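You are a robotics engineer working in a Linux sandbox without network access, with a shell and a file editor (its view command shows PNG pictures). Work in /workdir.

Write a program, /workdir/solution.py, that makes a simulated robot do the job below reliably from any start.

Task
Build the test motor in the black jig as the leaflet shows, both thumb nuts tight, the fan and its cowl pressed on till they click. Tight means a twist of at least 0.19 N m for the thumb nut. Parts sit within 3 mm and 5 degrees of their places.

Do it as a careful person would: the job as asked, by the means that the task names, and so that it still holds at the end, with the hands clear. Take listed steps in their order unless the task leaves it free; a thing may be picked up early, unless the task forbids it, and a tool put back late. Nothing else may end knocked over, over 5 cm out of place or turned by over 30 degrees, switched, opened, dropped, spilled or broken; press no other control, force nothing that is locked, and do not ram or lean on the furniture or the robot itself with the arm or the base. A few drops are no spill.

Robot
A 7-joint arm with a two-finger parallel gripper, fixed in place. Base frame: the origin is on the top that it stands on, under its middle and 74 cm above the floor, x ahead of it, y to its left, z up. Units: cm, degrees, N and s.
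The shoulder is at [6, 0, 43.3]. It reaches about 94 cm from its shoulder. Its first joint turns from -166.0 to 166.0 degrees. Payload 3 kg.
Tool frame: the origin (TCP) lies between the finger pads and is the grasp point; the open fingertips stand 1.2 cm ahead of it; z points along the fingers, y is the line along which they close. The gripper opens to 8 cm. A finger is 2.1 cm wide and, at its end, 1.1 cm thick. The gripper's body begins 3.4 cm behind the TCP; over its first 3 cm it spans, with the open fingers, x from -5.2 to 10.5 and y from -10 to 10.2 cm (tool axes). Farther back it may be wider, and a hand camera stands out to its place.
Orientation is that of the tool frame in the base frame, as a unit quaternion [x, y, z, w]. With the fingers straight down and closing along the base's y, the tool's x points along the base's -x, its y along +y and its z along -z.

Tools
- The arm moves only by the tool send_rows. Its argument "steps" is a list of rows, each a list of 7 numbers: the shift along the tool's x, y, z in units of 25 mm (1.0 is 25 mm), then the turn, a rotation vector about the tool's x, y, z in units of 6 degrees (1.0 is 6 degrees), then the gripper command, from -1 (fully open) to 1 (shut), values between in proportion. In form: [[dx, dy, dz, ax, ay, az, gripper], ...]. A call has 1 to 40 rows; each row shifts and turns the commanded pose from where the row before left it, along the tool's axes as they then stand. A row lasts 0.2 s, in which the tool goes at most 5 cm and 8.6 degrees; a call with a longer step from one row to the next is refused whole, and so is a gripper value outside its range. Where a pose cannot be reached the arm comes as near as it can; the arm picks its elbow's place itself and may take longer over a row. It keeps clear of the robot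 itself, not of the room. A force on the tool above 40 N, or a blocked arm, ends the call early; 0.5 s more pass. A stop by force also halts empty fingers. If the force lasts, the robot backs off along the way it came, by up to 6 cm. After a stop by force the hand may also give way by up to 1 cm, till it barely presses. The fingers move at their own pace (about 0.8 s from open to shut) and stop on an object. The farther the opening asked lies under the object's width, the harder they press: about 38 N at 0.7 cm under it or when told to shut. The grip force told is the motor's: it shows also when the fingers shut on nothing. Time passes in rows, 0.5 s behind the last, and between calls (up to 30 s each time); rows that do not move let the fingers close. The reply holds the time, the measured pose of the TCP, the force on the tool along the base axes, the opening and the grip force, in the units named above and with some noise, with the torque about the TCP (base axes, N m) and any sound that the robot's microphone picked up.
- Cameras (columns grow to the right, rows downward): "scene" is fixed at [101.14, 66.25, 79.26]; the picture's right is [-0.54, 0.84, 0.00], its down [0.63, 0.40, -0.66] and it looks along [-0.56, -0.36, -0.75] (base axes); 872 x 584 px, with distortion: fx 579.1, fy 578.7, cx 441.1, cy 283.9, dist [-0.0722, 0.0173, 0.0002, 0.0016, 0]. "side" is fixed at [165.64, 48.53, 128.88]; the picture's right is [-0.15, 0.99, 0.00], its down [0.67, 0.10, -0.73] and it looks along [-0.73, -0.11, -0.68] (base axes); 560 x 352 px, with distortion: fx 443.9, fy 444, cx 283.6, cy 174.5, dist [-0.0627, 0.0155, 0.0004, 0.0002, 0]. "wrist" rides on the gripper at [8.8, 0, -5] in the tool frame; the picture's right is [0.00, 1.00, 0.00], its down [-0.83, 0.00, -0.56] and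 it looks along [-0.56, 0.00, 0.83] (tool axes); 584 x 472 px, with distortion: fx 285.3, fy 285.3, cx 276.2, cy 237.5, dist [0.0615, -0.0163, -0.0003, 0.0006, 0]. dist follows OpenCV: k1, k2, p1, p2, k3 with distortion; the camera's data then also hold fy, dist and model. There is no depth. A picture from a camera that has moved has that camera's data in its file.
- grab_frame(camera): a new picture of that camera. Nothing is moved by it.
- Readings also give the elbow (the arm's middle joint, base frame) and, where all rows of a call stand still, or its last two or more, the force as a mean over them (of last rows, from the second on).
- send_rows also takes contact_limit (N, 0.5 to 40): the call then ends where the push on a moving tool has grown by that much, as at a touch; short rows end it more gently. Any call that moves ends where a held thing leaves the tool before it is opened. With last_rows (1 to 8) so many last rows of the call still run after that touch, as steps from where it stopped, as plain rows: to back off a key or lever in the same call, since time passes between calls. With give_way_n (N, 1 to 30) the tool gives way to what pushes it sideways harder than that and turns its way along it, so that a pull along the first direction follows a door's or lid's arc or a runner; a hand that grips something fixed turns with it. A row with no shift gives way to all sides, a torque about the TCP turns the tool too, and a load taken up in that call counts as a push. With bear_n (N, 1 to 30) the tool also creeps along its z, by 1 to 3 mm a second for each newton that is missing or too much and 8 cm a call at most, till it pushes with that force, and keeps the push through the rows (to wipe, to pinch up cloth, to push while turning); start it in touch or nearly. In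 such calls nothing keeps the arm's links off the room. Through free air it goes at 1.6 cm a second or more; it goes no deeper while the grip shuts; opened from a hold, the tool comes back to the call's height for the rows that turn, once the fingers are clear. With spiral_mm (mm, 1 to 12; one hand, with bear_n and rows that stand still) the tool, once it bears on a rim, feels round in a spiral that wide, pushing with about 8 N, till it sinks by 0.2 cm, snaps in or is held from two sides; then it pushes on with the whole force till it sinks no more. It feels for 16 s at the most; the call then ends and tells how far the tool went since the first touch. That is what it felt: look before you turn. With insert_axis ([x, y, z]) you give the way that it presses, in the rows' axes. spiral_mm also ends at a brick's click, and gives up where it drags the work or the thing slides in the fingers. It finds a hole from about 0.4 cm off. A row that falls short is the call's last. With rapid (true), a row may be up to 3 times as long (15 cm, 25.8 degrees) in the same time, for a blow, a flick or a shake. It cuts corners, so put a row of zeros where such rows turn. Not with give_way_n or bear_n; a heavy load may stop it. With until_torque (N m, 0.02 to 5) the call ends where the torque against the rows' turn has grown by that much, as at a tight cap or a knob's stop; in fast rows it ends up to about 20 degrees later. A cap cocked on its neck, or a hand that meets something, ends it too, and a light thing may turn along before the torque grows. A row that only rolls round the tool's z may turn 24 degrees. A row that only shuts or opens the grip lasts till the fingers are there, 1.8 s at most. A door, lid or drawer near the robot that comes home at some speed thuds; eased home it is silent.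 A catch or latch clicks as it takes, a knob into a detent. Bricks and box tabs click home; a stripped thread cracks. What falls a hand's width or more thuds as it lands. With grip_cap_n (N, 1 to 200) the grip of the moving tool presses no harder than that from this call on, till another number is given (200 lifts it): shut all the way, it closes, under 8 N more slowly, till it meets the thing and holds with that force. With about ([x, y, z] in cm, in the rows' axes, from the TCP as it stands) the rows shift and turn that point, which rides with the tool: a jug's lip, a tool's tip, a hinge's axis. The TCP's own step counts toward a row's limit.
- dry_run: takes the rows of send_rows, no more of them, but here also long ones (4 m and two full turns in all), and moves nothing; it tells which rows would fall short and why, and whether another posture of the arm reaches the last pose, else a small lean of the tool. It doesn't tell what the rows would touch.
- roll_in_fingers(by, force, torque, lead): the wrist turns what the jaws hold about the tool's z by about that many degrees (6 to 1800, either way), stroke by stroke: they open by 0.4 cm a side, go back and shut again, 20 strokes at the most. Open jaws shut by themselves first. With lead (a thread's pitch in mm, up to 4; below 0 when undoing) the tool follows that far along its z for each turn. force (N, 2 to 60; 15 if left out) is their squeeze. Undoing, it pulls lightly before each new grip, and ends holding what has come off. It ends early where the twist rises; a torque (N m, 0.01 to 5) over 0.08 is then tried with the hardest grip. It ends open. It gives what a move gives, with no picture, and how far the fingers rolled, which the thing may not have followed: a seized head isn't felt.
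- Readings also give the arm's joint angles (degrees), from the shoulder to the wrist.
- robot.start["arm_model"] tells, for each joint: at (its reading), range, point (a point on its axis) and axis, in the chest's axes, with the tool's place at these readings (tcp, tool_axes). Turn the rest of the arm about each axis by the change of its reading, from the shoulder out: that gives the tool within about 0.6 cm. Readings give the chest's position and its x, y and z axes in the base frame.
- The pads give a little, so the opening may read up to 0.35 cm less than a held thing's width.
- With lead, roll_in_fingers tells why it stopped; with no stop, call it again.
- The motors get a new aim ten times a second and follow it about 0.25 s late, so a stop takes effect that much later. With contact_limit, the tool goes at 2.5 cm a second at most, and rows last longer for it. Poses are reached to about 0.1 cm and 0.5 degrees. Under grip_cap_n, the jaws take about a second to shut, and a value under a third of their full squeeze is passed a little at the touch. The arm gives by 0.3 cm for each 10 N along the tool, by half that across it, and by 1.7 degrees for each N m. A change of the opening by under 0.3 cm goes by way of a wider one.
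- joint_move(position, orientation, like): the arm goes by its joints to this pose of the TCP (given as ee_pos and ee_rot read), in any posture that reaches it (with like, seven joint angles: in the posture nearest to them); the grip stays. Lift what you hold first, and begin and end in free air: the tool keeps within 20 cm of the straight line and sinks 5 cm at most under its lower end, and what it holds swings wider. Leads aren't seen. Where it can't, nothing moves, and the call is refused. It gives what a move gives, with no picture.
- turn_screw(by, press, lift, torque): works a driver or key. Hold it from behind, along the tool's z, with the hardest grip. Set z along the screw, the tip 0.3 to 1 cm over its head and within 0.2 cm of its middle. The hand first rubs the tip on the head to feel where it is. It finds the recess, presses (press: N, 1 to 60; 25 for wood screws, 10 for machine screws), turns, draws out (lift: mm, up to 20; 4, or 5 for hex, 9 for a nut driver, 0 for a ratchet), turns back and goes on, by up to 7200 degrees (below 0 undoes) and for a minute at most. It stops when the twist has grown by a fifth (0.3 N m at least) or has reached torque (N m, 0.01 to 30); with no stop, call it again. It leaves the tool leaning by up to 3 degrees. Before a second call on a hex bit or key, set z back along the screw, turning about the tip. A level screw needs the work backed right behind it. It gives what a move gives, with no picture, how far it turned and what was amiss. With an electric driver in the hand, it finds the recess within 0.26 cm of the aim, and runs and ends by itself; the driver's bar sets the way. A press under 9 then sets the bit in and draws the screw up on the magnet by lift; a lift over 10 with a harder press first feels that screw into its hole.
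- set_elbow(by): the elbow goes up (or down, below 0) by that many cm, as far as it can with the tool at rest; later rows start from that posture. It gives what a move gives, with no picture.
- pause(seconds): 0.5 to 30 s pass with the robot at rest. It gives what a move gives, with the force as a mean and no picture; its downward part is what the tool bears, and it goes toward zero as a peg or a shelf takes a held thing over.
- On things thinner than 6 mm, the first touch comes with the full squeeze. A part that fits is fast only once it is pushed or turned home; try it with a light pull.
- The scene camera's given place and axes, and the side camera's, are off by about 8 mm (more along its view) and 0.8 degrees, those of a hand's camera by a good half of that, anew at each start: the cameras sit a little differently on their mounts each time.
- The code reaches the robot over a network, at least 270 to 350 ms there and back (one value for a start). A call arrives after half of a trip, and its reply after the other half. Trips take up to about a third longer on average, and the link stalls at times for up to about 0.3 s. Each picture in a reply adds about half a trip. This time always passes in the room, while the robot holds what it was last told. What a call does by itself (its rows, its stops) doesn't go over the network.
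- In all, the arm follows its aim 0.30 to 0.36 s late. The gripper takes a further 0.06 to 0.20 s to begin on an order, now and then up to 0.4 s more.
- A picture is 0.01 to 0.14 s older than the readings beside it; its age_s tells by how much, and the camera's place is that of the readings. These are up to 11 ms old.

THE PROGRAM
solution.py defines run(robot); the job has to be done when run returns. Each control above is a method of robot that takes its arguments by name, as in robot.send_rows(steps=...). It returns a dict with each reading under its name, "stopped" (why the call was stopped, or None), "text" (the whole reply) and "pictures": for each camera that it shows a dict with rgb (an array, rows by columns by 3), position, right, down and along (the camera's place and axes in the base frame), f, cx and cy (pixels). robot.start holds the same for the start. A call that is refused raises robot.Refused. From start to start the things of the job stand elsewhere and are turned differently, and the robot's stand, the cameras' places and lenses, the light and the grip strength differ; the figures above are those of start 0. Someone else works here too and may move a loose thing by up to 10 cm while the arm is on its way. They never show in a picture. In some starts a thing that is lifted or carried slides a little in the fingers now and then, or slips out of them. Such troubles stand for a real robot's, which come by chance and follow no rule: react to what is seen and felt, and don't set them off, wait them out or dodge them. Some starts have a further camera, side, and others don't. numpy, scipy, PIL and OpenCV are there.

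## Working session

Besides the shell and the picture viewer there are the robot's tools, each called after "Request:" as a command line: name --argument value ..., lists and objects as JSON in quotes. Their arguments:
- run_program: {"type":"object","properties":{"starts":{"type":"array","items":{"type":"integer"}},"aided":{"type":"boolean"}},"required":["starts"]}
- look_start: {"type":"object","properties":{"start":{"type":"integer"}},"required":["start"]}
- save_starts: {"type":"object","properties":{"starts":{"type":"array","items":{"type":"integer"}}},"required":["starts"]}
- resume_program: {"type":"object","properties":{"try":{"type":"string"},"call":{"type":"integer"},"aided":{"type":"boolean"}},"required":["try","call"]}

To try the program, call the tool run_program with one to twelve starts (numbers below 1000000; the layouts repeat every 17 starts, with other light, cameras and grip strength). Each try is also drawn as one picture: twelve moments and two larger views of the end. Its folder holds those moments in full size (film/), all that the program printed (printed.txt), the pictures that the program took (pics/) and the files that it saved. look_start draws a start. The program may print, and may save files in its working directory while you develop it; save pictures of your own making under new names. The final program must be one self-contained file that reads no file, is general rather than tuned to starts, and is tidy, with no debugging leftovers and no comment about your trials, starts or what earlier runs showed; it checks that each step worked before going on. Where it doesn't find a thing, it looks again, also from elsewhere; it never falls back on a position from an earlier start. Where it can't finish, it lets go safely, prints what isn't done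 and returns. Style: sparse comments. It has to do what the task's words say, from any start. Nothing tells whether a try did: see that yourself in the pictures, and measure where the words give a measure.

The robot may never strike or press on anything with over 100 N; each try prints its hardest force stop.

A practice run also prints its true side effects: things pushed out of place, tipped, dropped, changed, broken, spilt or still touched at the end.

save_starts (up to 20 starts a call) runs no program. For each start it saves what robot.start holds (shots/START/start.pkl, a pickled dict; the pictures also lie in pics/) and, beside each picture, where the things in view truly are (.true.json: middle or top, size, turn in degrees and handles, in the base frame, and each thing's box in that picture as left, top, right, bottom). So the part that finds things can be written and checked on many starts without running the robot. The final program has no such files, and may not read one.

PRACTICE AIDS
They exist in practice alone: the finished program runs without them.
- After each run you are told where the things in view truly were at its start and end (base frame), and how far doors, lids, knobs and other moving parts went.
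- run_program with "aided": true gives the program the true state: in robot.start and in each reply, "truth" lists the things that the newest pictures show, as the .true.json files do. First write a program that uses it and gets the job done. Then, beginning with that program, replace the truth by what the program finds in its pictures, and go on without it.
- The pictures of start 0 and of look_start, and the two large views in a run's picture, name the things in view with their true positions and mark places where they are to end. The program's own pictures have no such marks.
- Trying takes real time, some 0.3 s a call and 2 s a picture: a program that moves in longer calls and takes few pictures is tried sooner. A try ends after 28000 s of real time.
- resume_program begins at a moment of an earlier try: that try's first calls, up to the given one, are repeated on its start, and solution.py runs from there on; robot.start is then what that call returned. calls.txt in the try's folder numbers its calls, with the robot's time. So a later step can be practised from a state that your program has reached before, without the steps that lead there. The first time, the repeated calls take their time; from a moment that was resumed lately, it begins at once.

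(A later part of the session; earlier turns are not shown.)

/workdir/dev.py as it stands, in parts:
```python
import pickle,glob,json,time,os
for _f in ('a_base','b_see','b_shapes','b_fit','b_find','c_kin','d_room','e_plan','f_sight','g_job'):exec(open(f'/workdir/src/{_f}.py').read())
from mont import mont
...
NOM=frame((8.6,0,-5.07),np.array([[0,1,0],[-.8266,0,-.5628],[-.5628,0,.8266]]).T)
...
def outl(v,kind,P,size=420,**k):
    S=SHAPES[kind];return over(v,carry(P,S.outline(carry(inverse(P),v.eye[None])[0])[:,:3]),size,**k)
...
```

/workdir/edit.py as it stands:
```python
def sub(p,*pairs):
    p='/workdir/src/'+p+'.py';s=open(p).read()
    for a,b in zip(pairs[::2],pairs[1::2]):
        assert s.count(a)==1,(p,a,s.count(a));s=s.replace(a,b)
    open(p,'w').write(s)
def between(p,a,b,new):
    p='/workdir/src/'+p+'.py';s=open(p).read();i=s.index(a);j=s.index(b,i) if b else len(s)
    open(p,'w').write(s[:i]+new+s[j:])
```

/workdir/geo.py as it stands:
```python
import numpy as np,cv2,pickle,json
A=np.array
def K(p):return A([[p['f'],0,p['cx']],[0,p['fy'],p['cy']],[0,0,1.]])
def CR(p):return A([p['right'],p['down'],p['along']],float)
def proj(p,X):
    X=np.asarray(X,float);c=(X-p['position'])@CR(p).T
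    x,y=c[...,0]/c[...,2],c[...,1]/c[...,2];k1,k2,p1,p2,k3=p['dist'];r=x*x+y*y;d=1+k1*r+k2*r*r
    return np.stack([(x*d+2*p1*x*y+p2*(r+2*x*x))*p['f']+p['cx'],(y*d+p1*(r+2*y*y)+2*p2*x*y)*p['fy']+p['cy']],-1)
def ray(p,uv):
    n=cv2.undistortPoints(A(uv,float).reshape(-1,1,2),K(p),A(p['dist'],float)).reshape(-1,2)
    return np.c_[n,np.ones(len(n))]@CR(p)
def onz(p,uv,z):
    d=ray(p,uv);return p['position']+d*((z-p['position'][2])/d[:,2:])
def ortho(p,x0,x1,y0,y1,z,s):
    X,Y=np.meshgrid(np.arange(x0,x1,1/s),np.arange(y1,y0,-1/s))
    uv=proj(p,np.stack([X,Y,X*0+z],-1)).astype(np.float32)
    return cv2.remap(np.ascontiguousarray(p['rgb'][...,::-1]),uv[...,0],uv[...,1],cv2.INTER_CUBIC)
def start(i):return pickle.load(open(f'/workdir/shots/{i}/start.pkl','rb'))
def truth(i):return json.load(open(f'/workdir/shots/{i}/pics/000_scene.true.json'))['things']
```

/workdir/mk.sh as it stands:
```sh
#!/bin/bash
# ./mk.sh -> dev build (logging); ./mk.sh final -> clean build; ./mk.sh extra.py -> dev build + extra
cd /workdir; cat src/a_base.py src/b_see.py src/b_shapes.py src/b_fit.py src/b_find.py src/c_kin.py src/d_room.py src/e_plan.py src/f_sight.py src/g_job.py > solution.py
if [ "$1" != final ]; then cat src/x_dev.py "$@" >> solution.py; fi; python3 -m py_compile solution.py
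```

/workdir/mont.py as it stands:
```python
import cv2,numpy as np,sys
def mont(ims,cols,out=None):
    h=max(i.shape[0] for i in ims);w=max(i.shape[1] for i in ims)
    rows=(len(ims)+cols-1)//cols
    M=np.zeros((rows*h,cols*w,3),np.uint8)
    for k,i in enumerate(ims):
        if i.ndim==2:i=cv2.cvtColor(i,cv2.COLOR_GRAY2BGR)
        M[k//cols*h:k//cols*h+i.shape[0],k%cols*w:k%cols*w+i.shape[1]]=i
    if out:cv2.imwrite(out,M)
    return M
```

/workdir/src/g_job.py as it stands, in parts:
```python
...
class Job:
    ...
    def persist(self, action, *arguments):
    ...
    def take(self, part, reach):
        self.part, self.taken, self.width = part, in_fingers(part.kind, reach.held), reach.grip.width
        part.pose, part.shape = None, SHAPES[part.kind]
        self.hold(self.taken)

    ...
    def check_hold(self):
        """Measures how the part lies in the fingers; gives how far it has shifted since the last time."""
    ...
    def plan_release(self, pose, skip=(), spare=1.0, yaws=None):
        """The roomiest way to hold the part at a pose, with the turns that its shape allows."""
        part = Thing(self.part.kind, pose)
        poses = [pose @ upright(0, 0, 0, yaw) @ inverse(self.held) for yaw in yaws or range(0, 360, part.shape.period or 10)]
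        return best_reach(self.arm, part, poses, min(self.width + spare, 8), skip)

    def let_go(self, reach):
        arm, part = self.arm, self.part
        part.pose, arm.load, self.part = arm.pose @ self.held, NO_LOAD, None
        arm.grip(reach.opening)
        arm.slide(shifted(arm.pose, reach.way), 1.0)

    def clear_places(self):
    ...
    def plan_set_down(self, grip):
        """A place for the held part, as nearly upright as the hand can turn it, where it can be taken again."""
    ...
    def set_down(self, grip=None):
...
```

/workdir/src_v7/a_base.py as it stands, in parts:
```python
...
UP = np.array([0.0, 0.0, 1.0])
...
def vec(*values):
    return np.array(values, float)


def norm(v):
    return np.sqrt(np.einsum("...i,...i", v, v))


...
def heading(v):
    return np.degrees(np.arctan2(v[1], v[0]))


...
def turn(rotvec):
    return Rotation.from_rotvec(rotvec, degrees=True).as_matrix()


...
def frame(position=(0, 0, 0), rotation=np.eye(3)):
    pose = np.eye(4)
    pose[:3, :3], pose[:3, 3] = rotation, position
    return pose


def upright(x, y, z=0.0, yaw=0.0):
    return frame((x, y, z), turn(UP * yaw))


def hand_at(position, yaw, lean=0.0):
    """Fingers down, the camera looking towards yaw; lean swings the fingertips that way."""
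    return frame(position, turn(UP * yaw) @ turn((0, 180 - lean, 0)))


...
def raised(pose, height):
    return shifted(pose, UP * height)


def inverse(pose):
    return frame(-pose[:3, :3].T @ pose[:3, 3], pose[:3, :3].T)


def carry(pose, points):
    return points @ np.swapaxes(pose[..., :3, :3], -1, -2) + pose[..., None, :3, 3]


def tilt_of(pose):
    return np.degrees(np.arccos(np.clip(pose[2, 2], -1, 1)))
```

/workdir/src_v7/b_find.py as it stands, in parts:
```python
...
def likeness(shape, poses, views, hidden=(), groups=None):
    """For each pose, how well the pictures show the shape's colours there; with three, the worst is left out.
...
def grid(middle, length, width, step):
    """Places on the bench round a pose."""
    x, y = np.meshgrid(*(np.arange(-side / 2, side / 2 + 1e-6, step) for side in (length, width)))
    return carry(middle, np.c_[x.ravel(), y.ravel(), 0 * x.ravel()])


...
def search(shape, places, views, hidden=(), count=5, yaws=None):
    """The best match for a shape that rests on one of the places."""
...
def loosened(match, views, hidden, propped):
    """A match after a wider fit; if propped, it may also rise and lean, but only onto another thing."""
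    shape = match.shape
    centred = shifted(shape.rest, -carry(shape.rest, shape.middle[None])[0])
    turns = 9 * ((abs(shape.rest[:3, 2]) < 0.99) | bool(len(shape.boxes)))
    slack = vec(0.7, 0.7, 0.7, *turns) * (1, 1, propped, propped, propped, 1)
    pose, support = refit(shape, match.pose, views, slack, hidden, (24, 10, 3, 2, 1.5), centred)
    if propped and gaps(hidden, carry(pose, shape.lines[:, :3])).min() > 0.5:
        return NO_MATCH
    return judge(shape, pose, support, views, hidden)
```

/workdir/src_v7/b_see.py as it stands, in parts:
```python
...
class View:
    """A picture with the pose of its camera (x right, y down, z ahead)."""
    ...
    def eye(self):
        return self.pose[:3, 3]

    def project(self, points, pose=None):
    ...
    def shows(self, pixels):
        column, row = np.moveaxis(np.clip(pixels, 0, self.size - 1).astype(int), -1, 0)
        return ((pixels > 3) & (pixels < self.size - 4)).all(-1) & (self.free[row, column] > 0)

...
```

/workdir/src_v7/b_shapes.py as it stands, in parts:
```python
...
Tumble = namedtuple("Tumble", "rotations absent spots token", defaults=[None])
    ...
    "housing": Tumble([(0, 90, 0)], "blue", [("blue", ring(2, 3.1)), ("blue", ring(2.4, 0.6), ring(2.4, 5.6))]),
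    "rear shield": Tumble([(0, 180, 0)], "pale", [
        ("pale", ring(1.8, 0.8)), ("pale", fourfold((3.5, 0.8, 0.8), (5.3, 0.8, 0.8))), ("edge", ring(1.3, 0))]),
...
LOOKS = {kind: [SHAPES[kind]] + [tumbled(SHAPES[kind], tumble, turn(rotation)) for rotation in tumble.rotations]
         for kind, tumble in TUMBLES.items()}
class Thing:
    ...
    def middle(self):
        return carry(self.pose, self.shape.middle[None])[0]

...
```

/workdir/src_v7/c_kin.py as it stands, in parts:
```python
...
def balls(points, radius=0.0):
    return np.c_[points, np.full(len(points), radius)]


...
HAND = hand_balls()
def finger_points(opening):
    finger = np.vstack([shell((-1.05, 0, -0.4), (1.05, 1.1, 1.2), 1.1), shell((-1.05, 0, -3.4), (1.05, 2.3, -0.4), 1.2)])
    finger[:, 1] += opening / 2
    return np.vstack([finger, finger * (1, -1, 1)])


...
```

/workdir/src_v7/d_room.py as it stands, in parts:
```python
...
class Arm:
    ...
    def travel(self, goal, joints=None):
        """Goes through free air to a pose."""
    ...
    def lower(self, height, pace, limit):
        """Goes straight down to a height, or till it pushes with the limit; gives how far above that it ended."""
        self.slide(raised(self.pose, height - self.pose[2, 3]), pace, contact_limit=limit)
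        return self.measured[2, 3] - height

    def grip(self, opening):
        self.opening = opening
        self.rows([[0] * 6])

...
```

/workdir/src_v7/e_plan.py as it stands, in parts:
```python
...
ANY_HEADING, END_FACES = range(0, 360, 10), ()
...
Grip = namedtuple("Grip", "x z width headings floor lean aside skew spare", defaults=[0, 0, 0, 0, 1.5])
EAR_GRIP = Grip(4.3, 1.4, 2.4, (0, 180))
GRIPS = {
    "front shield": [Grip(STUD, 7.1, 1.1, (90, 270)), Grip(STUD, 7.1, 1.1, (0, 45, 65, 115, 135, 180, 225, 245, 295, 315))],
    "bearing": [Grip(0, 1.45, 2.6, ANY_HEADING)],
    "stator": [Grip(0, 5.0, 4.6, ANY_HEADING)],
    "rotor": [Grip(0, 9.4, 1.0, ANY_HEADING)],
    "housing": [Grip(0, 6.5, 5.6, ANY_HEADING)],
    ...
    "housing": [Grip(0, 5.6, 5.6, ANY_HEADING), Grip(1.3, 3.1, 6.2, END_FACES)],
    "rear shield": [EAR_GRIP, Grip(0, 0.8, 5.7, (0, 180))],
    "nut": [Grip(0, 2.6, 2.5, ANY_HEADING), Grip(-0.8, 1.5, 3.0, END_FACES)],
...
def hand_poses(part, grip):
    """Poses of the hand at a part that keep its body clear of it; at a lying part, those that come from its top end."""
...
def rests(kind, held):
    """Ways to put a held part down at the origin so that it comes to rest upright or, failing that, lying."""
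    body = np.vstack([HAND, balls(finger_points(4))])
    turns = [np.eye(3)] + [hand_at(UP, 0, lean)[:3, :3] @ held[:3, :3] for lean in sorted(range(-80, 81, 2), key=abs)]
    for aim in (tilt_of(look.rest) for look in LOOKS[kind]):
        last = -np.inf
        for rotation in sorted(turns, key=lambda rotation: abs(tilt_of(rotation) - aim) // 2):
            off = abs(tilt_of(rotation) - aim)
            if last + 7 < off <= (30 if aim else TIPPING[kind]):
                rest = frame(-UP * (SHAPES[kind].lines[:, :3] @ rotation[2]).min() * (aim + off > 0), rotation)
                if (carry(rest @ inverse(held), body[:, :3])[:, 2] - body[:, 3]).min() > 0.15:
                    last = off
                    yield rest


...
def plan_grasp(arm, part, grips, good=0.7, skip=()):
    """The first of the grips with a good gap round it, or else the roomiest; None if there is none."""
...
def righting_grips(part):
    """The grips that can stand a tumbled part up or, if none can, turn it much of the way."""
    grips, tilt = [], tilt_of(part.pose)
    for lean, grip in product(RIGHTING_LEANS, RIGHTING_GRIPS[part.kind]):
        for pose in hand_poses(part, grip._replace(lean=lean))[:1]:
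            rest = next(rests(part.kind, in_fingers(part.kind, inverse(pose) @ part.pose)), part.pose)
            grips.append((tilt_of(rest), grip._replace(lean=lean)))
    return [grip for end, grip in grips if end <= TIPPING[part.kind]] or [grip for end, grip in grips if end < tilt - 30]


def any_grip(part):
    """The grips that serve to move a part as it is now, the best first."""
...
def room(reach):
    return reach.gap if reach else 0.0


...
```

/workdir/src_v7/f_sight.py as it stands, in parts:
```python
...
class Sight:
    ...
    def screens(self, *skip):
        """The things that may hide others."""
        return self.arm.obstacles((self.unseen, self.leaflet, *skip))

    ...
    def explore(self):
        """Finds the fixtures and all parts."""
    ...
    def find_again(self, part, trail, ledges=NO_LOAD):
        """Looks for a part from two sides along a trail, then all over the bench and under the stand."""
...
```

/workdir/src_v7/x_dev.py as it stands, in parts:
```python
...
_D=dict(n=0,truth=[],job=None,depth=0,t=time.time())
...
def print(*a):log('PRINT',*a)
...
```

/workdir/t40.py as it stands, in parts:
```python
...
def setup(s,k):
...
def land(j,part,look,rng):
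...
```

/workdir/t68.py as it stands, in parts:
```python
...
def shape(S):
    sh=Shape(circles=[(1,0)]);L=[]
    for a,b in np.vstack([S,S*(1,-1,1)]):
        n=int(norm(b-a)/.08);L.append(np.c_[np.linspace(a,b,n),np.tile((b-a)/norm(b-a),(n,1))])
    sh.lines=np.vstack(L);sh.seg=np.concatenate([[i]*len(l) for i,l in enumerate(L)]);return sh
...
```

```bash
cd /workdir; export OMP_NUM_THREADS=1 OPENBLAS_NUM_THREADS=1; cat > ed_tmp.py <<'EOF'
from edit import *
sub('b_shapes','''    "rear shield": Tumble([(0, 180, 0)], "pale", [''','''    "rear shield": Tumble([(0, 180, 0), (90, 0, 0)], "pale", [''')
sub('e_plan','''    "rear shield": [EAR_GRIP, Grip(0, 0.8, 5.7, (0, 180))],''','''    "rear shield": [EAR_GRIP, Grip(0, 0.8, 5.7, (0, 180)), Grip(1.3, 0.8, 1.55, END_FACES, spare=2.0)],''',
'''    turns = [np.eye(3)] + [hand_at(UP, 0, lean)[:3, :3] @ held[:3, :3] for lean in sorted(range(-80, 81, 2), key=abs)]
''','''    hands = [(0, lean, 0) for lean in sorted(range(-80, 81, 2), key=abs)] + [(-34, 0, 0), (34, 0, 0)]
    turns = [np.eye(3)] + [turn((0, 180, 0)) @ turn(-vec(*hand)) @ held[:3, :3] for hand in hands]
''','''        for pose in hand_poses(part, grip._replace(lean=lean))[:1]:
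''','''        for pose in hand_poses(part, grip._replace(lean=lean))[:1] if grip.headings is not END_FACES else ():
''')
EOF
python3 ed_tmp.py; cat runs/038_start306/pics/000_wrist.json; ls runs/038_start306/pics | grep png | sed -n '28,60p' | tr '\n' ' '; cat dev.py | sed -n 12,60p
```

```text
{"position": [16.54, 37.74, 35.61], "right": [0.0005, 1.0, 0.0009], "down": [0.8264, -0.0009, 0.5631], "along": [0.5631, 0.0005, -0.8264], "f": 285.3, "cx": 276.2, "cy": 237.5, "fy": 285.3, "dist": [0.0615, -0.0163, -0.0003, 0.0006, 0], "model": "radial", "age_s": 0.041}083_wrist.png 090_wrist.png 104_wrist.png 106_wrist.png 109_wrist.png 111_wrist.png 113_wrist.png 115_wrist.png 117_wrist.png 120_wrist.png 122_wrist.png 124_wrist.png 127_wrist.png 129_wrist.png 132_wrist.png 134_wrist.png 136_wrist.png 139_wrist.png 141_wrist.png 143_wrist.png 145_wrist.png 148_wrist.png 150_wrist.png 152_wrist.png 154_wrist.png 156_wrist.png 158_wrist.png 161_wrist.png 163_wrist.png 166_wrist.png 168_wrist.png 170_wrist.png 173_wrist.png     v.free=cv2.erode(v.free,np.ones((13,13)))
    return v
def over(v,P,size=420,c=None,r=None):
    u=v.project(P)
    if c is None: c=(u.max(0)+u.min(0))/2;r=(u.max(0)-u.min(0)).max()/2*1.15
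    s=size/2/r
    im=cv2.warpAffine(np.ascontiguousarray(v.rgb[...,::-1]),np.array([[-s,0,size/2+s*c[0]],[0,-s,size/2+s*c[1]]]),(size,size),flags=cv2.INTER_CUBIC)
    im=(255*(im/255)**.7).astype(np.uint8)
    for w in (c-u)*s+size/2: cv2.circle(im,(int(w[0]*16),int(w[1]*16)),14,(255,0,255),-1,cv2.LINE_AA,4)
    return im

def rundir(s):return glob.glob(f'/workdir/runs/01[67]_start{s}')[0]
def truth(s):return json.load(open(f'/workdir/shots/{s}/pics/000_scene.true.json'))['things']
NAMES=['front shield','bearing','stator','rotor','bearing','housing','rear shield','nut','nut','fan','cowl']
LAY=[s for s in range(17) if s!=15]
def bench(s,J):
    c=np.array([t['centre'] for t in truth(s)[:11]]);return J@upright(0,0,0,180*(carry(inverse(J),c)[:,1].mean()<0))

LONG={'front shield':'front end shield','bearing':'ball bearing','stator':'wound stator','rotor':'motor rotor','housing':'housing ring','rear shield':'rear end shield','nut':'thumb nut','fan':'cooling fan','cowl':'fan cowl'}
def loadr(run,n):
    f=f'/workdir/runs/{run}/v{n:03d}.pkl';d=pickle.load(open(f,'rb'))
    v=loadv(f,d['mount']) if d['camera']=='wrist' else View(d['pic']);v.d=d;v.rgb=d['pic']['rgb'];v.truth=d['truth'];v.things=[Thing(*t) for t in d['things']];v.name=f'{run}/{n}'
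    return v
def truepose(v,kind,near):
    t=min([t for t in v.truth if t['name']==LONG[kind]],key=lambda t:norm(vec(*t['centre'])-near))
    return upright(*t['centre'][:2],(t['foot_top_z'][0]+t['centre'][2]-SHAPES[kind].height/2)/2,t['yaw'])
def outl(v,kind,P,size=420,**k):
    S=SHAPES[kind];return over(v,carry(P,S.outline(carry(inverse(P),v.eye[None])[0])[:,:3]),size,**k)
def jobfrom(run,n):
    import geo
    v=loadr(run,n)
    class R:pass
    r=R();r.start={**geo.start(0),**pickle.load(open('/workdir/armstart.pkl','rb'))}
    j=Job(r);a=j.arm;a.things[:]=v.things;j.parts=v.things[:11];B=[t for t in v.things if t.kind=='jig'][0].pose
    j.sight.jig=[t for t in v.things if t.kind.startswith('jig')];j.sight.unseen=[t for t in v.things if t.kind=='unseen'][0];j.sight.leaflet=[t for t in v.things if t.kind=='leaflet room'][0]
    j.sight.stand=[t for t in v.things if t.kind=='stand'][0];j.base=j.sight.bench=a.bench=B;j.sight.mount=v.d['mount'];a.pose=a.measured=v.d['pose'];a.joints=v.d.get('joints',a.posture(a.pose));a.width=v.d['w']
    j.motor=sorted([p for p in j.parts if not p.loose],key=lambda p:p.kind!='front shield')
    if v.d['held']:j.part=[p for p in j.parts if p.pose is None][0];j.taken=v.d['held'][1];j.hold(j.taken);j.width=a.width
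    return j,v
```

```bash
cd /workdir; export OMP_NUM_THREADS=1 OPENBLAS_NUM_THREADS=1; cat > t78.py <<'EOF'
from t40 import *
from PIL import Image
def pic(f):
    d=json.load(open(f[:-4]+'.json'));d['rgb']=np.array(Image.open(f).convert('RGB'));v=View(d);v.rgb=d['rgb'];v.name=f[-13:-10]
    v.hand=v.pose@inverse(NOM)
    for s in(1,-1):
        F=finger_points(8);F=F[F[:,1]*s>0];F=np.vstack([F,F-(0,0,2)])
        cv2.fillConvexPoly(v.free,cv2.convexHull(v.project(carry(v.hand,F)).astype(np.int32)),0)
    return v
j=setup(0,0);part=j.parts[6];part.pose=None;c=vec(30.1,13.1,2.9)
V=[pic(f) for f in sorted(glob.glob('runs/038_start306/pics/*_wrist.png'))[22:50]]
V=[v for v in V if v.shows(v.project(c))];print([(v.name,round(norm(v.eye-c))) for v in V])
places=grid(frame(c*(1,1,0)),24,24,.4);screens=j.sight.screens(part);ims=[]
for views in (V[:2],V[2:5],V[5:8]):
    for look in LOOKS['rear shield']:
        t0=time.time();m=search(look,places,views,screens)
        if m.pose is None:print('-');continue
        print(f'{m.merit:.2f}',carry(m.pose,look.middle[None])[0]-c,tilt_of(m.pose),heading(m.pose[:3,0]),likeness(look,m.pose[None],views,screens),f'{time.time()-t0:.0f}s')
    if m.pose is not None:ims+=[outl(v,'rear shield',m.pose,300) for v in views]
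cv2.imwrite('v/a.png',np.vstack([np.hstack(ims[:4]),np.hstack(ims[-4:])]))
EOF
python3 t78.py
```

```text
[('075', 17), ('104', 30), ('106', 31), ('109', 31), ('120', 37), ('122', 43), ('124', 35), ('127', 28), ('129', 37), ('132', 27), ('134', 22), ('136', 38), ('139', 36), ('141', 31), ('143', 31), ('154', 37), ('156', 43)]
0.01 [10.816 -5.38  -2.1  ] 0.0 30.741752940151617 [0.231] 1s
0.00 [ 0.748 -0.368 -2.1  ] 179.99999914622634 -102.64352787997335 [0.041] 1s
0.10 [-0.057 -0.156 -0.051] 89.99999999999999 77.67143324974631 [0.425] 2s
0.02 [-1.091 -1.697 -2.1  ] 0.0 62.00297557521168 [0.235] 3s
0.02 [-0.705 -1.132 -2.1  ] 179.99999914622634 -101.23496721171864 [0.162] 2s
0.14 [ 0.159  0.232 -0.051] 89.99999999999999 -103.29223846589431 [0.456] 3s
0.00 [11.791 -5.001 -2.1  ] 8.537736462515939e-07 25.44841355503279 [0.261] 2s
0.01 [-1.7   -1.348 -2.1  ] 179.99999914622634 -102.77593952080075 [0.092] 2s
0.14 [ 0.077  0.56  -0.051] 89.99999999999999 78.91563009496757 [0.475] 3s
```

View /workdir/v/a.png

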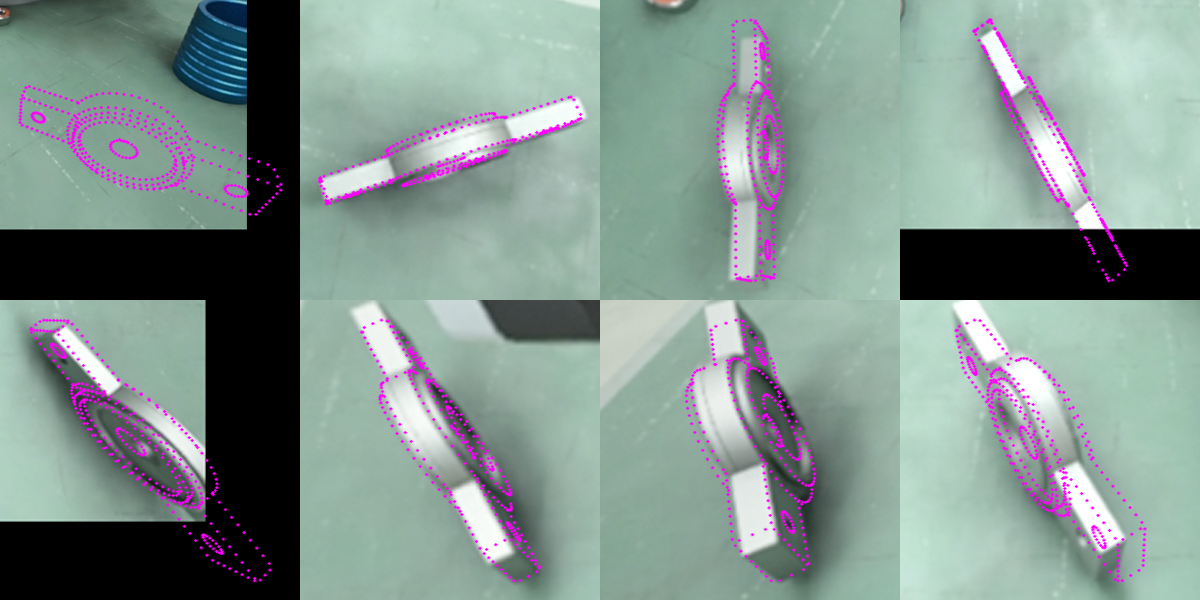

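```bash
cd /workdir; export OMP_NUM_THREADS=1 OPENBLAS_NUM_THREADS=1; cat > ed_tmp.py <<'EOF'
from edit import *
sub('b_find','''    slack = vec(0.7, 0.7, 0.7, *turns) * (1, 1, propped, propped, propped, 1)
''','''    rolls = abs(shape.rest[1, 2]) > 0.99  # a shield on its rim
    slack = vec(0.7, 0.7, 0.7, *turns) * (1, 1, propped, propped, propped or rolls, 1)
''')
EOF
python3 ed_tmp.py; cat > t79.py <<'EOF'
from t40 import *
rng=np.random.default_rng(0)
for s in (0,5,7,11,14,3):
    j=setup(s,0);part=j.parts[6];land(j,part,LOOKS['rear shield'][2],rng);t0=time.time()
    r=plan_grasp(j.arm,part,any_grip(part))
    if not r:print(s,'no grasp');continue
    j.arm.pose=r.above;j.take(part,r);d=j.plan_set_down(GRIPS['rear shield'][0]);P=d.pose@j.held
    print(s,r.grip,f'{r.gap:.1f}',r.pose[:3,3],'down',P[:3,3],f'{tilt_of(P):.0f} {d.gap:.1f}',carry(d.pose,HAND[:,:3])[:,2].min().round(1),f'{time.time()-t0:.0f}s',flush=True)
EOF
timeout 250 python3 t79.py; cat > e8.py <<'EOF'


_D['stop']='front shield'
_run8=run
def run(robot):
    T=robot.grab_frame(camera='scene').get('truth') or []
    t=[t for t in T if t['name']=='rear end shield'];builtins.print(t)
    if t and t[0]['centre'][2]>2.2:_run8(robot)
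EOF
./mk.sh e8.py
```

```text
0 Grip(x=1.3, z=0.8, width=1.55, headings=(), floor=0, lean=0, aside=0, skew=0, spare=2.0) 2.1 [51.811 42.183  5.349] down [46.666 46.681  2.194] 56 3.0 1.9 0s
5 Grip(x=1.3, z=0.8, width=1.55, headings=(), floor=0, lean=0, aside=0, skew=0, spare=2.0) 1.8 [27.395 28.887  5.349] down [46.627 49.473  2.194] 56 3.0 1.9 0s
7 Grip(x=1.3, z=0.8, width=1.55, headings=(), floor=0, lean=0, aside=0, skew=0, spare=2.0) 1.5 [61.49  -2.098  5.349] down [ 52.006 -21.981   2.194] 56 2.0 1.8 0s
11 Grip(x=1.3, z=0.8, width=1.55, headings=(), floor=0, lean=0, aside=0, skew=-20, spare=2.0) 0.3 [29.498 -8.455  5.349] down [ 55.216 -32.462   2.265] 58 3.0 1.9 2s
14 Grip(x=1.3, z=0.8, width=1.55, headings=(), floor=0, lean=0, aside=0, skew=0, spare=2.0) 3.0 [22.06  32.992  5.349] down [20.003 32.031  2.194] 56 1.4 1.9 0s
3 Grip(x=1.3, z=0.8, width=1.55, headings=(), floor=0, lean=0, aside=0, skew=0, spare=2.0) 3.0 [73.476 18.491  5.349] down [34.042 14.038  2.194] 56 1.5 1.9 0s
```

Request:
resume_program --try "038_start306" --call 83 --aided true

```text
start 306: the program ran to its end; ended at 226 s after 1 calls; force stops 0; side effects: none; picture: runs/039_start306/film.png
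truly, at the start (base frame, cm): front end shield middle [32.0, 41.6, 4.7], turned 47.0 degrees; ball bearing middle [14.6, 2.9, 0.6], turned 13.0 degrees; wound stator middle [20.8, 33.5, 2.5], turned 15.0 degrees; motor rotor middle [44.8, 18.9, 5.7], turned 28.0 degrees; ball bearing middle [28.1, 24.1, 0.6], turned -167.0 degrees; housing ring middle [20.3, 22.2, 3.1], turned -136.0 degrees; rear end shield middle [67.2, 55.5, 0.8], turned -130.0 degrees; thumb nut middle [28.0, 52.3, 1.5], turned 26.0 degrees; thumb nut middle [51.7, 35.9, 1.5], turned 139.0 degrees; cooling fan middle [54.5, 44.1, 1.0], turned 175.0 degrees; fan cowl middle [48.1, 60.8, 1.5], turned 16.0 degrees; leaflet middle [-0.8, 43.8, 13.3], turned 47.0 degrees
truly, at the end (base frame, cm): front end shield middle [32.0, 41.6, 4.7], turned 47.0 degrees; ball bearing middle [14.6, 2.9, 0.6], turned 13.0 degrees; wound stator middle [20.8, 33.5, 2.5], turned 15.0 degrees; motor rotor middle [44.8, 18.9, 5.7], turned 28.0 degrees; ball bearing middle [28.1, 24.1, 0.6], turned -167.0 degrees; housing ring middle [20.3, 22.2, 3.1], turned -136.0 degrees; rear end shield middle [37.5, 15.9, 0.8], turned -49.0 degrees; thumb nut middle [28.0, 52.3, 1.5], turned 26.0 degrees; thumb nut middle [51.7, 35.9, 1.5], turned 139.0 degrees; cooling fan middle [54.5, 44.1, 1.0], turned 175.0 degrees; fan cowl middle [48.1, 60.8, 1.5], turned 16.0 degrees
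[{'name': 'rear end shield', 'centre': [37.5, 15.9, 0.8], 'size': [11.4, 5.7, 1.6], 'yaw': -49.0, 'tilt': 180, 'foot_top_z': [0.0, 1.6]}]
```

```bash
cd /workdir; export OMP_NUM_THREADS=1 OPENBLAS_NUM_THREADS=1; cat > e8.py <<'EOF'


EDGE_GRIP=Grip(0,.9,5.7,(42,222),lean=-52)
def _on_rim(j):
    best=None
    for place in j.clear_places()[:8]:
        for yaw,roll,side in product(range(0,360,30),(-15,15),(90,-90)):
            P=place@upright(0,0,2.85,yaw)@frame((0,0,0),turn((0,roll,0))@turn((side,0,0)))
            if (P@inverse(j.held))[2,2]>-.3:continue
            r=j.plan_release(P,(),1.2,[0])
            if room(r)>room(best):best=r
        if room(best)>.8:break
    return best
def _b8(j):
    j.sight.explore();j.base=j.sight.bench;a=j.arm
    for n in range(3):
        j.persist(j.fetch,'rear shield',EDGE_GRIP);part=j.part
        j.check_hold();r=_on_rim(j);log('RIM',r.gap,r.way)
        a.travel(raised(r.pose,2));a.lower(r.pose[2,3]-.6,.15,2);r.way=-r.pose[:3,2]*4+UP*.3;j.let_go(r)
        j.sight.find_again(part,[part.middle])
        if 60<tilt_of(part.pose)<120:break
    j.persist(j.fetch,'rear shield',GRIPS['rear shield'][0]);j.set_down()
Job.build=_b8
EOF
cat > t80.py <<'EOF'
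from t40 import *
log=print
exec(open('e8.py').read())
for s in (4,8,2):
    j=setup(s,0);part=j.parts[6];r=plan_grasp(j.arm,part,[EDGE_GRIP])
    if not r:print(s,'no grasp');continue
    j.arm.pose=r.above;j.take(part,r);d=_on_rim(j);print(s,r.gap,d and (d.gap,d.pose[:3,2],d.pose[:3,1],d.way))
EOF
timeout 200 python3 t80.py; ./mk.sh e8.py
```

```text
4 no grasp
8 0.5796326281782793 None
2 2.217862877665957 None
```

```bash
cd /workdir; export OMP_NUM_THREADS=1 OPENBLAS_NUM_THREADS=1; cat > t81.py <<'EOF'
from t40 import *
m=Thing('rear shield',np.eye(4));body=np.vstack([HAND,balls(finger_points(6.9))])
for h,lean in product((42,48),(-58,-52,-42,42)):
    P=hand_poses(m,Grip(0,.9,5.7,(h,),lean=lean))
    if not P:print(h,lean,'none');continue
    for roll,side in product((-16,0,16),(90,-90)):
        H=upright(0,0,2.85)@frame((0,0,0),turn((0,roll,0))@turn((side,0,0)))@P[0]
        if H[2,2]<0:print(h,lean,roll,side,H[2,:3].round(2),(carry(H,body[:,:3])[:,2]-body[:,3]).min().round(2))
EOF
python3 t81.py
```

```text
42 -58 none
42 -52 -16 90 [-0.52  0.53 -0.67] -1.62
42 -52 0 90 [-0.41  0.74 -0.53] -3.96
42 -52 16 90 [-0.27  0.9  -0.35] -5.77
42 -42 -16 90 [-0.63  0.53 -0.57] -2.54
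42 -42 0 90 [-0.5   0.74 -0.45] -4.68
42 -42 16 90 [-0.33  0.9  -0.29] -6.25
42 42 -16 -90 [ 0.33 -0.9  -0.29] -6.38
42 42 0 -90 [ 0.5  -0.74 -0.45] -4.8
42 42 16 -90 [ 0.63 -0.53 -0.57] -2.62
48 -58 -16 90 [-0.48  0.44 -0.76] -0.14
48 -58 0 90 [-0.39  0.67 -0.63] -2.66
48 -58 16 90 [-0.28  0.85 -0.45] -4.83
48 -52 -16 90 [-0.55  0.44 -0.71] -0.64
48 -52 0 90 [-0.46  0.67 -0.59] -3.14
48 -52 16 90 [-0.33  0.85 -0.42] -5.16
48 -42 -16 90 [-0.67  0.44 -0.6 ] -1.76
48 -42 0 90 [-0.55  0.67 -0.5 ] -3.94
48 -42 16 90 [-0.39  0.85 -0.35] -5.74
48 42 -16 -90 [ 0.39 -0.85 -0.35] -5.87
48 42 0 -90 [ 0.55 -0.67 -0.5 ] -4.04
48 42 16 -90 [ 0.67 -0.44 -0.6 ] -1.68
```

```bash
cd /workdir; export OMP_NUM_THREADS=1 OPENBLAS_NUM_THREADS=1; sed -i 's/(-15,15),(90,-90)/(-26,26),(90,-90)/; s/upright(0,0,2.85,yaw)/upright(0,0,3.58,yaw)/; s/r.pose\[2,3\]-.6,.15,2/r.pose[2,3]-.2,.15,2/' e8.py; sed -i 's/for s in (4,8,2)/for s in (2,13,12,6)/' t80.py; timeout 200 python3 t80.py; ./mk.sh e8.py
```

```text
2 2.217862877665957 (np.float64(1.7654888397678454), array([-0.386, -0.563, -0.731]), array([ 0.463, -0.803,  0.375]), array([0.  , 0.  , 7.75]))
13 0.5917038753347335 (np.float64(1.1587004664648273), array([ 0.644, -0.228, -0.731]), array([0.657, 0.654, 0.375]), array([0.  , 0.  , 7.75]))
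12 no grasp
6 no grasp
```

Request:
run_program --starts '[19,30]' --aided true

```text
start 19: the program ran to its end; ended at 105 s after 36 calls; force stops 0; side effects: none; picture: runs/040_start19/film.png
truly, at the start (base frame, cm): front end shield middle [76.4, -19.5, 4.7], turned -11.0 degrees; ball bearing middle [57.4, -17.3, 0.6], turned 138.0 degrees; wound stator middle [61.6, 5.9, 2.5], turned -162.0 degrees; motor rotor middle [42.6, -13.5, 5.7], turned 51.0 degrees; ball bearing middle [34.4, 2.1, 0.6], turned -163.0 degrees; housing ring middle [84.2, -5.4, 3.1], turned -174.0 degrees; rear end shield middle [13.5, -22.8, 0.8], turned -169.0 degrees; thumb nut middle [56.0, -11.2, 1.5], turned -93.0 degrees; thumb nut middle [29.2, 1.1, 1.5], turned 122.0 degrees; cooling fan middle [23.5, 7.2, 1.0], turned 152.0 degrees; fan cowl middle [32.3, -6.8, 1.5], turned 11.0 degrees
truly, at the end (base frame, cm): front end shield middle [76.4, -19.5, 4.7], turned -11.0 degrees; ball bearing middle [57.4, -17.3, 0.6], turned 138.0 degrees; wound stator middle [61.6, 5.9, 2.5], turned -162.0 degrees; motor rotor middle [42.6, -13.5, 5.7], turned 51.0 degrees; ball bearing middle [34.4, 2.1, 0.6], turned -163.0 degrees; housing ring middle [84.2, -5.4, 3.1], turned -174.0 degrees; rear end shield middle [13.5, -22.8, 0.8], turned -169.0 degrees; thumb nut middle [56.0, -11.2, 1.5], turned -93.0 degrees; thumb nut middle [29.2, 1.1, 1.5], turned 122.0 degrees; cooling fan middle [23.5, 7.2, 1.0], turned 152.0 degrees; fan cowl middle [32.3, -6.8, 1.5], turned 11.0 degrees

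start 30: the program ran to its end; ended at 105 s after 36 calls; force stops 0; side effects: none; picture: runs/040_start30/film.png
truly, at the start (base frame, cm): front end shield middle [50.5, 24.6, 4.7], turned 24.0 degrees; ball bearing middle [46.8, 44.5, 0.6], turned 26.0 degrees; wound stator middle [59.2, 62.9, 2.5], turned 116.0 degrees; motor rotor middle [46.1, 10.2, 5.7], turned -42.0 degrees; ball bearing middle [54.8, 41.2, 0.6], turned 0.0 degrees; housing ring middle [64.2, 44.5, 3.1], turned 96.0 degrees; rear end shield middle [25.1, 7.8, 0.8], turned 76.0 degrees; thumb nut middle [31.7, -3.8, 1.5], turned -169.0 degrees; thumb nut middle [34.8, 17.3, 1.5], turned 86.0 degrees; cooling fan middle [20.0, 26.5, 1.0], turned -3.0 degrees; fan cowl middle [40.2, 0.3, 1.5], turned -154.0 degrees
truly, at the end (base frame, cm): front end shield middle [50.5, 24.6, 4.7], turned 24.0 degrees; ball bearing middle [46.8, 44.5, 0.6], turned 26.0 degrees; wound stator middle [59.2, 62.9, 2.5], turned 116.0 degrees; motor rotor middle [46.1, 10.2, 5.7], turned -42.0 degrees; ball bearing middle [54.8, 41.2, 0.6], turned 0.0 degrees; housing ring middle [64.2, 44.5, 3.1], turned 96.0 degrees; rear end shield middle [25.1, 7.8, 0.8], turned 76.0 degrees; thumb nut middle [31.7, -3.8, 1.5], turned -169.0 degrees; thumb nut middle [34.8, 17.3, 1.5], turned 86.0 degrees; cooling fan middle [20.0, 26.5, 1.0], turned -3.0 degrees; fan cowl middle [40.2, 0.3, 1.5], turned -154.0 degrees
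```

```bash
cd /workdir; tail -12 runs/040_start19/log.txt | cut -c1-220
```

```text
[explore] #0 
 calibrate [50.01 -3.99  0.  ] yaw -179.9 tilt 0.0 mount [ 9.29 -0.35 -5.72] views 16
explore leaflet [-16.71  28.19   0.6 ] yaw -12.3 tilt 30.0 front shield[ 76.3 -19.6] bearing[34.4  2. ] stator[61.6  5.9] rotor[ 42.6 -13.5] bearing[ 57.4 -17.3] housing[84.1 -5.4] rear shield[ 13.5 -22.8] nut[29.2  1. ]
PRINT Not done: front shield, bearing, stator, rotor, bearing, housing, rear shield, nut, nut, fan, cowl ('str' object has no attribute 'kind').
END 36 calls 117s real
```

```bash
cd /workdir; sed -i "s/j.persist(j.fetch,'rear shield',EDGE_GRIP)/j.persist(lambda:j.fetch('rear shield',EDGE_GRIP))/; s/j.persist(j.fetch,'rear shield',GRIPS\['rear shield'\]\[0\])/j.persist(lambda:j.fetch('rear shield',GRIPS['rear shield'][0]))/" e8.py; grep -n persist e8.py; ./mk.sh e8.py
```

```text
17:        j.persist(lambda:j.fetch('rear shield',EDGE_GRIP));part=j.part
22:    j.persist(lambda:j.fetch('rear shield',GRIPS['rear shield'][0]));j.set_down()
```

Request:
run_program --starts '[19,30]' --aided true

```text
start 19: the program ran to its end; ended at 140 s after 53 calls; force stops 0; side effects: none; picture: runs/041_start19/film.png
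truly, at the start (base frame, cm): front end shield middle [76.4, -19.5, 4.7], turned -11.0 degrees; ball bearing middle [57.4, -17.3, 0.6], turned 138.0 degrees; wound stator middle [61.6, 5.9, 2.5], turned -162.0 degrees; motor rotor middle [42.6, -13.5, 5.7], turned 51.0 degrees; ball bearing middle [34.4, 2.1, 0.6], turned -163.0 degrees; housing ring middle [84.2, -5.4, 3.1], turned -174.0 degrees; rear end shield middle [13.5, -22.8, 0.8], turned -169.0 degrees; thumb nut middle [56.0, -11.2, 1.5], turned -93.0 degrees; thumb nut middle [29.2, 1.1, 1.5], turned 122.0 degrees; cooling fan middle [23.5, 7.2, 1.0], turned 152.0 degrees; fan cowl middle [32.3, -6.8, 1.5], turned 11.0 degrees
truly, at the end (base frame, cm): front end shield middle [76.4, -19.5, 4.7], turned -11.0 degrees; ball bearing middle [57.4, -17.3, 0.6], turned 138.0 degrees; wound stator middle [61.6, 5.9, 2.5], turned -162.0 degrees; motor rotor middle [42.6, -13.5, 5.7], turned 51.0 degrees; ball bearing middle [34.4, 2.1, 0.6], turned -163.0 degrees; housing ring middle [84.2, -5.4, 3.1], turned -174.0 degrees; rear end shield middle [15.7, -24.2, 0.8], turned -161.0 degrees; thumb nut middle [56.0, -11.2, 1.5], turned -93.0 degrees; thumb nut middle [29.2, 1.1, 1.5], turned 122.0 degrees; cooling fan middle [23.5, 7.2, 1.0], turned 152.0 degrees; fan cowl middle [32.3, -6.8, 1.5], turned 11.0 degrees

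start 30: the program ran to its end; ended at 511 s after 208 calls; force stops 0; side effects: none; picture: runs/041_start30/film.png
truly, at the start (base frame, cm): front end shield middle [50.5, 24.6, 4.7], turned 24.0 degrees; ball bearing middle [46.8, 44.5, 0.6], turned 26.0 degrees; wound stator middle [59.2, 62.9, 2.5], turned 116.0 degrees; motor rotor middle [46.1, 10.2, 5.7], turned -42.0 degrees; ball bearing middle [54.8, 41.2, 0.6], turned 0.0 degrees; housing ring middle [64.2, 44.5, 3.1], turned 96.0 degrees; rear end shield middle [25.1, 7.8, 0.8], turned 76.0 degrees; thumb nut middle [31.7, -3.8, 1.5], turned -169.0 degrees; thumb nut middle [34.8, 17.3, 1.5], turned 86.0 degrees; cooling fan middle [20.0, 26.5, 1.0], turned -3.0 degrees; fan cowl middle [40.2, 0.3, 1.5], turned -154.0 degrees
truly, at the end (base frame, cm): front end shield middle [50.5, 24.6, 4.7], turned 24.0 degrees; ball bearing middle [46.8, 44.5, 0.6], turned 26.0 degrees; wound stator middle [59.2, 62.9, 2.5], turned 116.0 degrees; motor rotor middle [46.1, 10.2, 5.7], turned -42.0 degrees; ball bearing middle [54.8, 41.2, 0.6], turned 0.0 degrees; housing ring middle [64.2, 44.5, 3.1], turned 96.0 degrees; rear end shield middle [51.0, 53.7, 0.8], turned 45.0 degrees; thumb nut middle [31.7, -3.8, 1.5], turned -169.0 degrees; thumb nut middle [34.8, 17.3, 1.5], turned 86.0 degrees; cooling fan middle [20.0, 26.5, 1.0], turned -3.0 degrees; fan cowl middle [40.2, 0.3, 1.5], turned -154.0 degrees
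```

```bash
cd /workdir; for s in 19 30; do echo == $s; tail -n +4 runs/041_start$s/log.txt | grep -v "recognise\|\[bring\|\[fetch\|\[set_down" | sed 's/  */ /g' | cut -c1-190 | tail -50; done
```

```text
== 19
 [pick] #35 rear shield [ 13.78 -22.68 0. ] yaw 11.1 tilt 0.0 any False
 take (0, 0.9, 5.7) (-52, 0, 0, 1.5) gap 2.22
 pick True w 4.64 lean 52
in_hand v20 sup 0.51 change(tool) [-2.85 -0.23 2.16] [ 1.9 -12.9 7.9] w 4.64 est yaw 7 tilt 15 true-est [-0.19 0.29 0.1 ] foot [0.0, 1.6] tilt 0 yaw -160.0
RIM 2.6045352708351817 [0. 0. 2.]
#48 126s send_rows 5 [ 13.32 -23. 5.25] F [ 0.4 -0.3 -0.3] w 0.02 stopped in row 1: the held thing left the tool
PRINT Not done: front shield, bearing, stator, rotor, bearing, housing, rear shield, nut, nut, fan, cowl (the part slipped out of the fingers).
#49 128s send_rows 3 [ 13.38 -23. 2.95] F [-0.2 0.1 1.4] w 0.02 stopped in row 7: 
END 53 calls 138s real
== 30
find_again [60.3 32.04 0. ] yaw 51.3 tilt 0.0 true-est [-0.1 0.06 0. ] foot [0.0, 1.6] tilt 0 yaw 51.0
 [pick] #76 rear shield [60.3 32.04 0. ] yaw 51.3 tilt 0.0 any True
 take (0, 1.6, 5.7) (-15, 0.55, 0, 1.5) gap 0.54
 pick True w 5.57 lean 15
 in_hand v30 sup 0.43 change(tool) [ 0.01 -0. 0.02] [ 0. -0. -0.1] w 5.57 est yaw 51 tilt 0 true-est [0.05 0.03 0.02] foot [3.5, 5.1] tilt 0 yaw 52.0
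 plan_set_down [38.24 46.68 0. ] yaw 44.8 tilt 0.0 lean 15 gap 2.08
 in_hand v31 sup 0.43 change(tool) [0. 0. 0.] [0. 0. 0.3] w 5.57 est yaw 45 tilt 0 true-est [-0.04 0.02 0. ] foot [2.0, 3.6] tilt 0 yaw 45.0
 #92 259s send_rows 3 [38.41 47.27 1.79] F [-0.5 0.5 -0.3] w 5.57 stopped in row 16: 
 [pick] #94 rear shield [38.24 46.68 0. ] yaw 44.8 tilt 0.0 any False
 take (0, 0.9, 5.7) (-52, 0, 0, 1.5) gap 2.22
 pick True w 5.64 lean 52
in_hand v34 sup 0.66 change(tool) [ 0.01 -0.01 0.03] [-0. -0. 0.3] w 5.64 est yaw 45 tilt 0 true-est [0.01 0.03 0.01] foot [3.5, 5.1] tilt 0 yaw 45.0
RIM 1.2035933678569055 [0. 0. 7.5]
#116 304s send_rows 2 [58.28 35.08 3.84] F [-0.2 -0.1 -0.1] w 5.63 stopped in row 15: 
[find_again] #118 rear shield
 search v36 merit 0.51 [60.63 31.8 0. ] yaw 42.6 tilt 0.0
 search v36 merit 0.06 [59.04 19.59 2.85] yaw -135.9 tilt 90.0
find_again [60.63 31.8 0. ] yaw 42.6 tilt 0.0 true-est [-0.03 0. 0. ] foot [0.0, 1.6] tilt 0 yaw -137.0
 [pick] #123 rear shield [60.63 31.8 0. ] yaw 42.6 tilt 0.0 any True
 take (0, 1.6, 5.7) (-30, 0.55, 0, 1.5) gap 0.25
 pick True w 5.58 lean 30
 in_hand v39 sup 0.48 change(tool) [0. 0. 0.01] [ 0. -0. -0.] w 5.58 est yaw 43 tilt 0 true-est [0.07 0.04 0.1 ] foot [3.6, 5.2] tilt 0 yaw -137.0
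 plan_set_down [38.24 46.68 0. ] yaw 44.8 tilt 0.0 lean 30 gap 2.22
 in_hand v40 sup 0.50 change(tool) [-0. 0. 0.] [-0. 0. -0.1] w 5.58 est yaw 45 tilt 0 true-est [0.06 0.02 0.1 ] foot [2.1, 3.7] tilt 0 yaw -135.0
 #139 364s send_rows 3 [38.27 47.14 1.73] F [1.3 0.9 0. ] w 5.58 stopped in row 16: 
 [pick] #141 rear shield [38.24 46.68 0. ] yaw 44.8 tilt 0.0 any False
 take (0, 0.9, 5.7) (-52, 0, 0, 1.5) gap 2.22
 pick True w 5.63 lean 52
in_hand v43 sup 0.67 change(tool) [ 0. -0.01 0.01] [ 0. -0. 0.3] w 5.63 est yaw 45 tilt 0 true-est [ 0.07 -0.05 -0.1 ] foot [3.4, 5.0] tilt 0 yaw -135.0
RIM 1.1928353496461952 [0. 0. 7.75]
#163 410s send_rows 2 [58.12 35.2 3.92] F [0.1 0.2 1. ] w 5.63 stopped in row 15: 
[find_again] #165 rear shield
 search v45 merit 0.45 [59.93 32.12 0. ] yaw 56.2 tilt 0.0
 search v45 merit 0.04 [60.47 20.77 2.85] yaw -136.4 tilt 90.0
find_again [59.93 32.12 0. ] yaw 56.2 tilt 0.0 true-est [-0.03 0.08 0. ] foot [0.0, 1.6] tilt 0 yaw 56.0
 [pick] #170 rear shield [59.93 32.12 0. ] yaw 56.2 tilt 0.0 any True
 take (0, 1.6, 5.7) (-15, 0, 0, 1.5) gap 0.99
 pick True w 5.6 lean 15
 in_hand v48 sup 0.40 change(tool) [0.03 0. 0.06] [-0. 0. -0.2] w 5.6 est yaw 56 tilt 0 true-est [-0.01 -0.01 0.05] foot [3.5, 5.1] tilt 0 yaw 56.0
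 plan_set_down [50.99 53.72 0. ] yaw 44.8 tilt 0.0 lean 15 gap 2.27
 in_hand v49 sup 0.42 change(tool) [-0.01 -0. -0.01] [ 0. -0. 0.2] w 5.6 est yaw 45 tilt 0 true-est [-0.09 -0.03 -0.01] foot [2.0, 3.6] tilt 0 yaw 45.0
 #187 470s send_rows 3 [51.11 53.92 1.58] F [-0.1 0.7 0.3] w 5.6 stopped in row 17: 
 [pick] #189 rear shield [50.99 53.72 0. ] yaw 44.8 tilt 0.0 any False
 take (0, 1.6, 5.7) (0, 0, 0, 1.5) gap 2.40
 pick True w 5.63 lean 0
 in_hand v52 sup 0.53 change(tool) [0.01 0. 0.06] [-0.1 -0.7 -0.1] w 5.63 est yaw 45 tilt 1 true-est [0.05 0.06 0.11] foot [3.3, 4.9] tilt 0 yaw 45.0
 plan_set_down [50.99 53.72 0. ] yaw 44.8 tilt 0.0 lean 1 gap 2.44
 in_hand v53 sup 0.57 change(tool) [-0. -0. -0.] [-0. -0. -0.] w 5.63 est yaw 45 tilt 0 true-est [ 0.01 -0.02 -0. ] foot [2.0, 3.7] tilt 0 yaw 45.0
 #204 503s send_rows 3 [51.05 53.77 1.74] F [ 0.4 0.5 -0.3] w 5.63 stopped in row 17: 
END 208 calls 496s real
```

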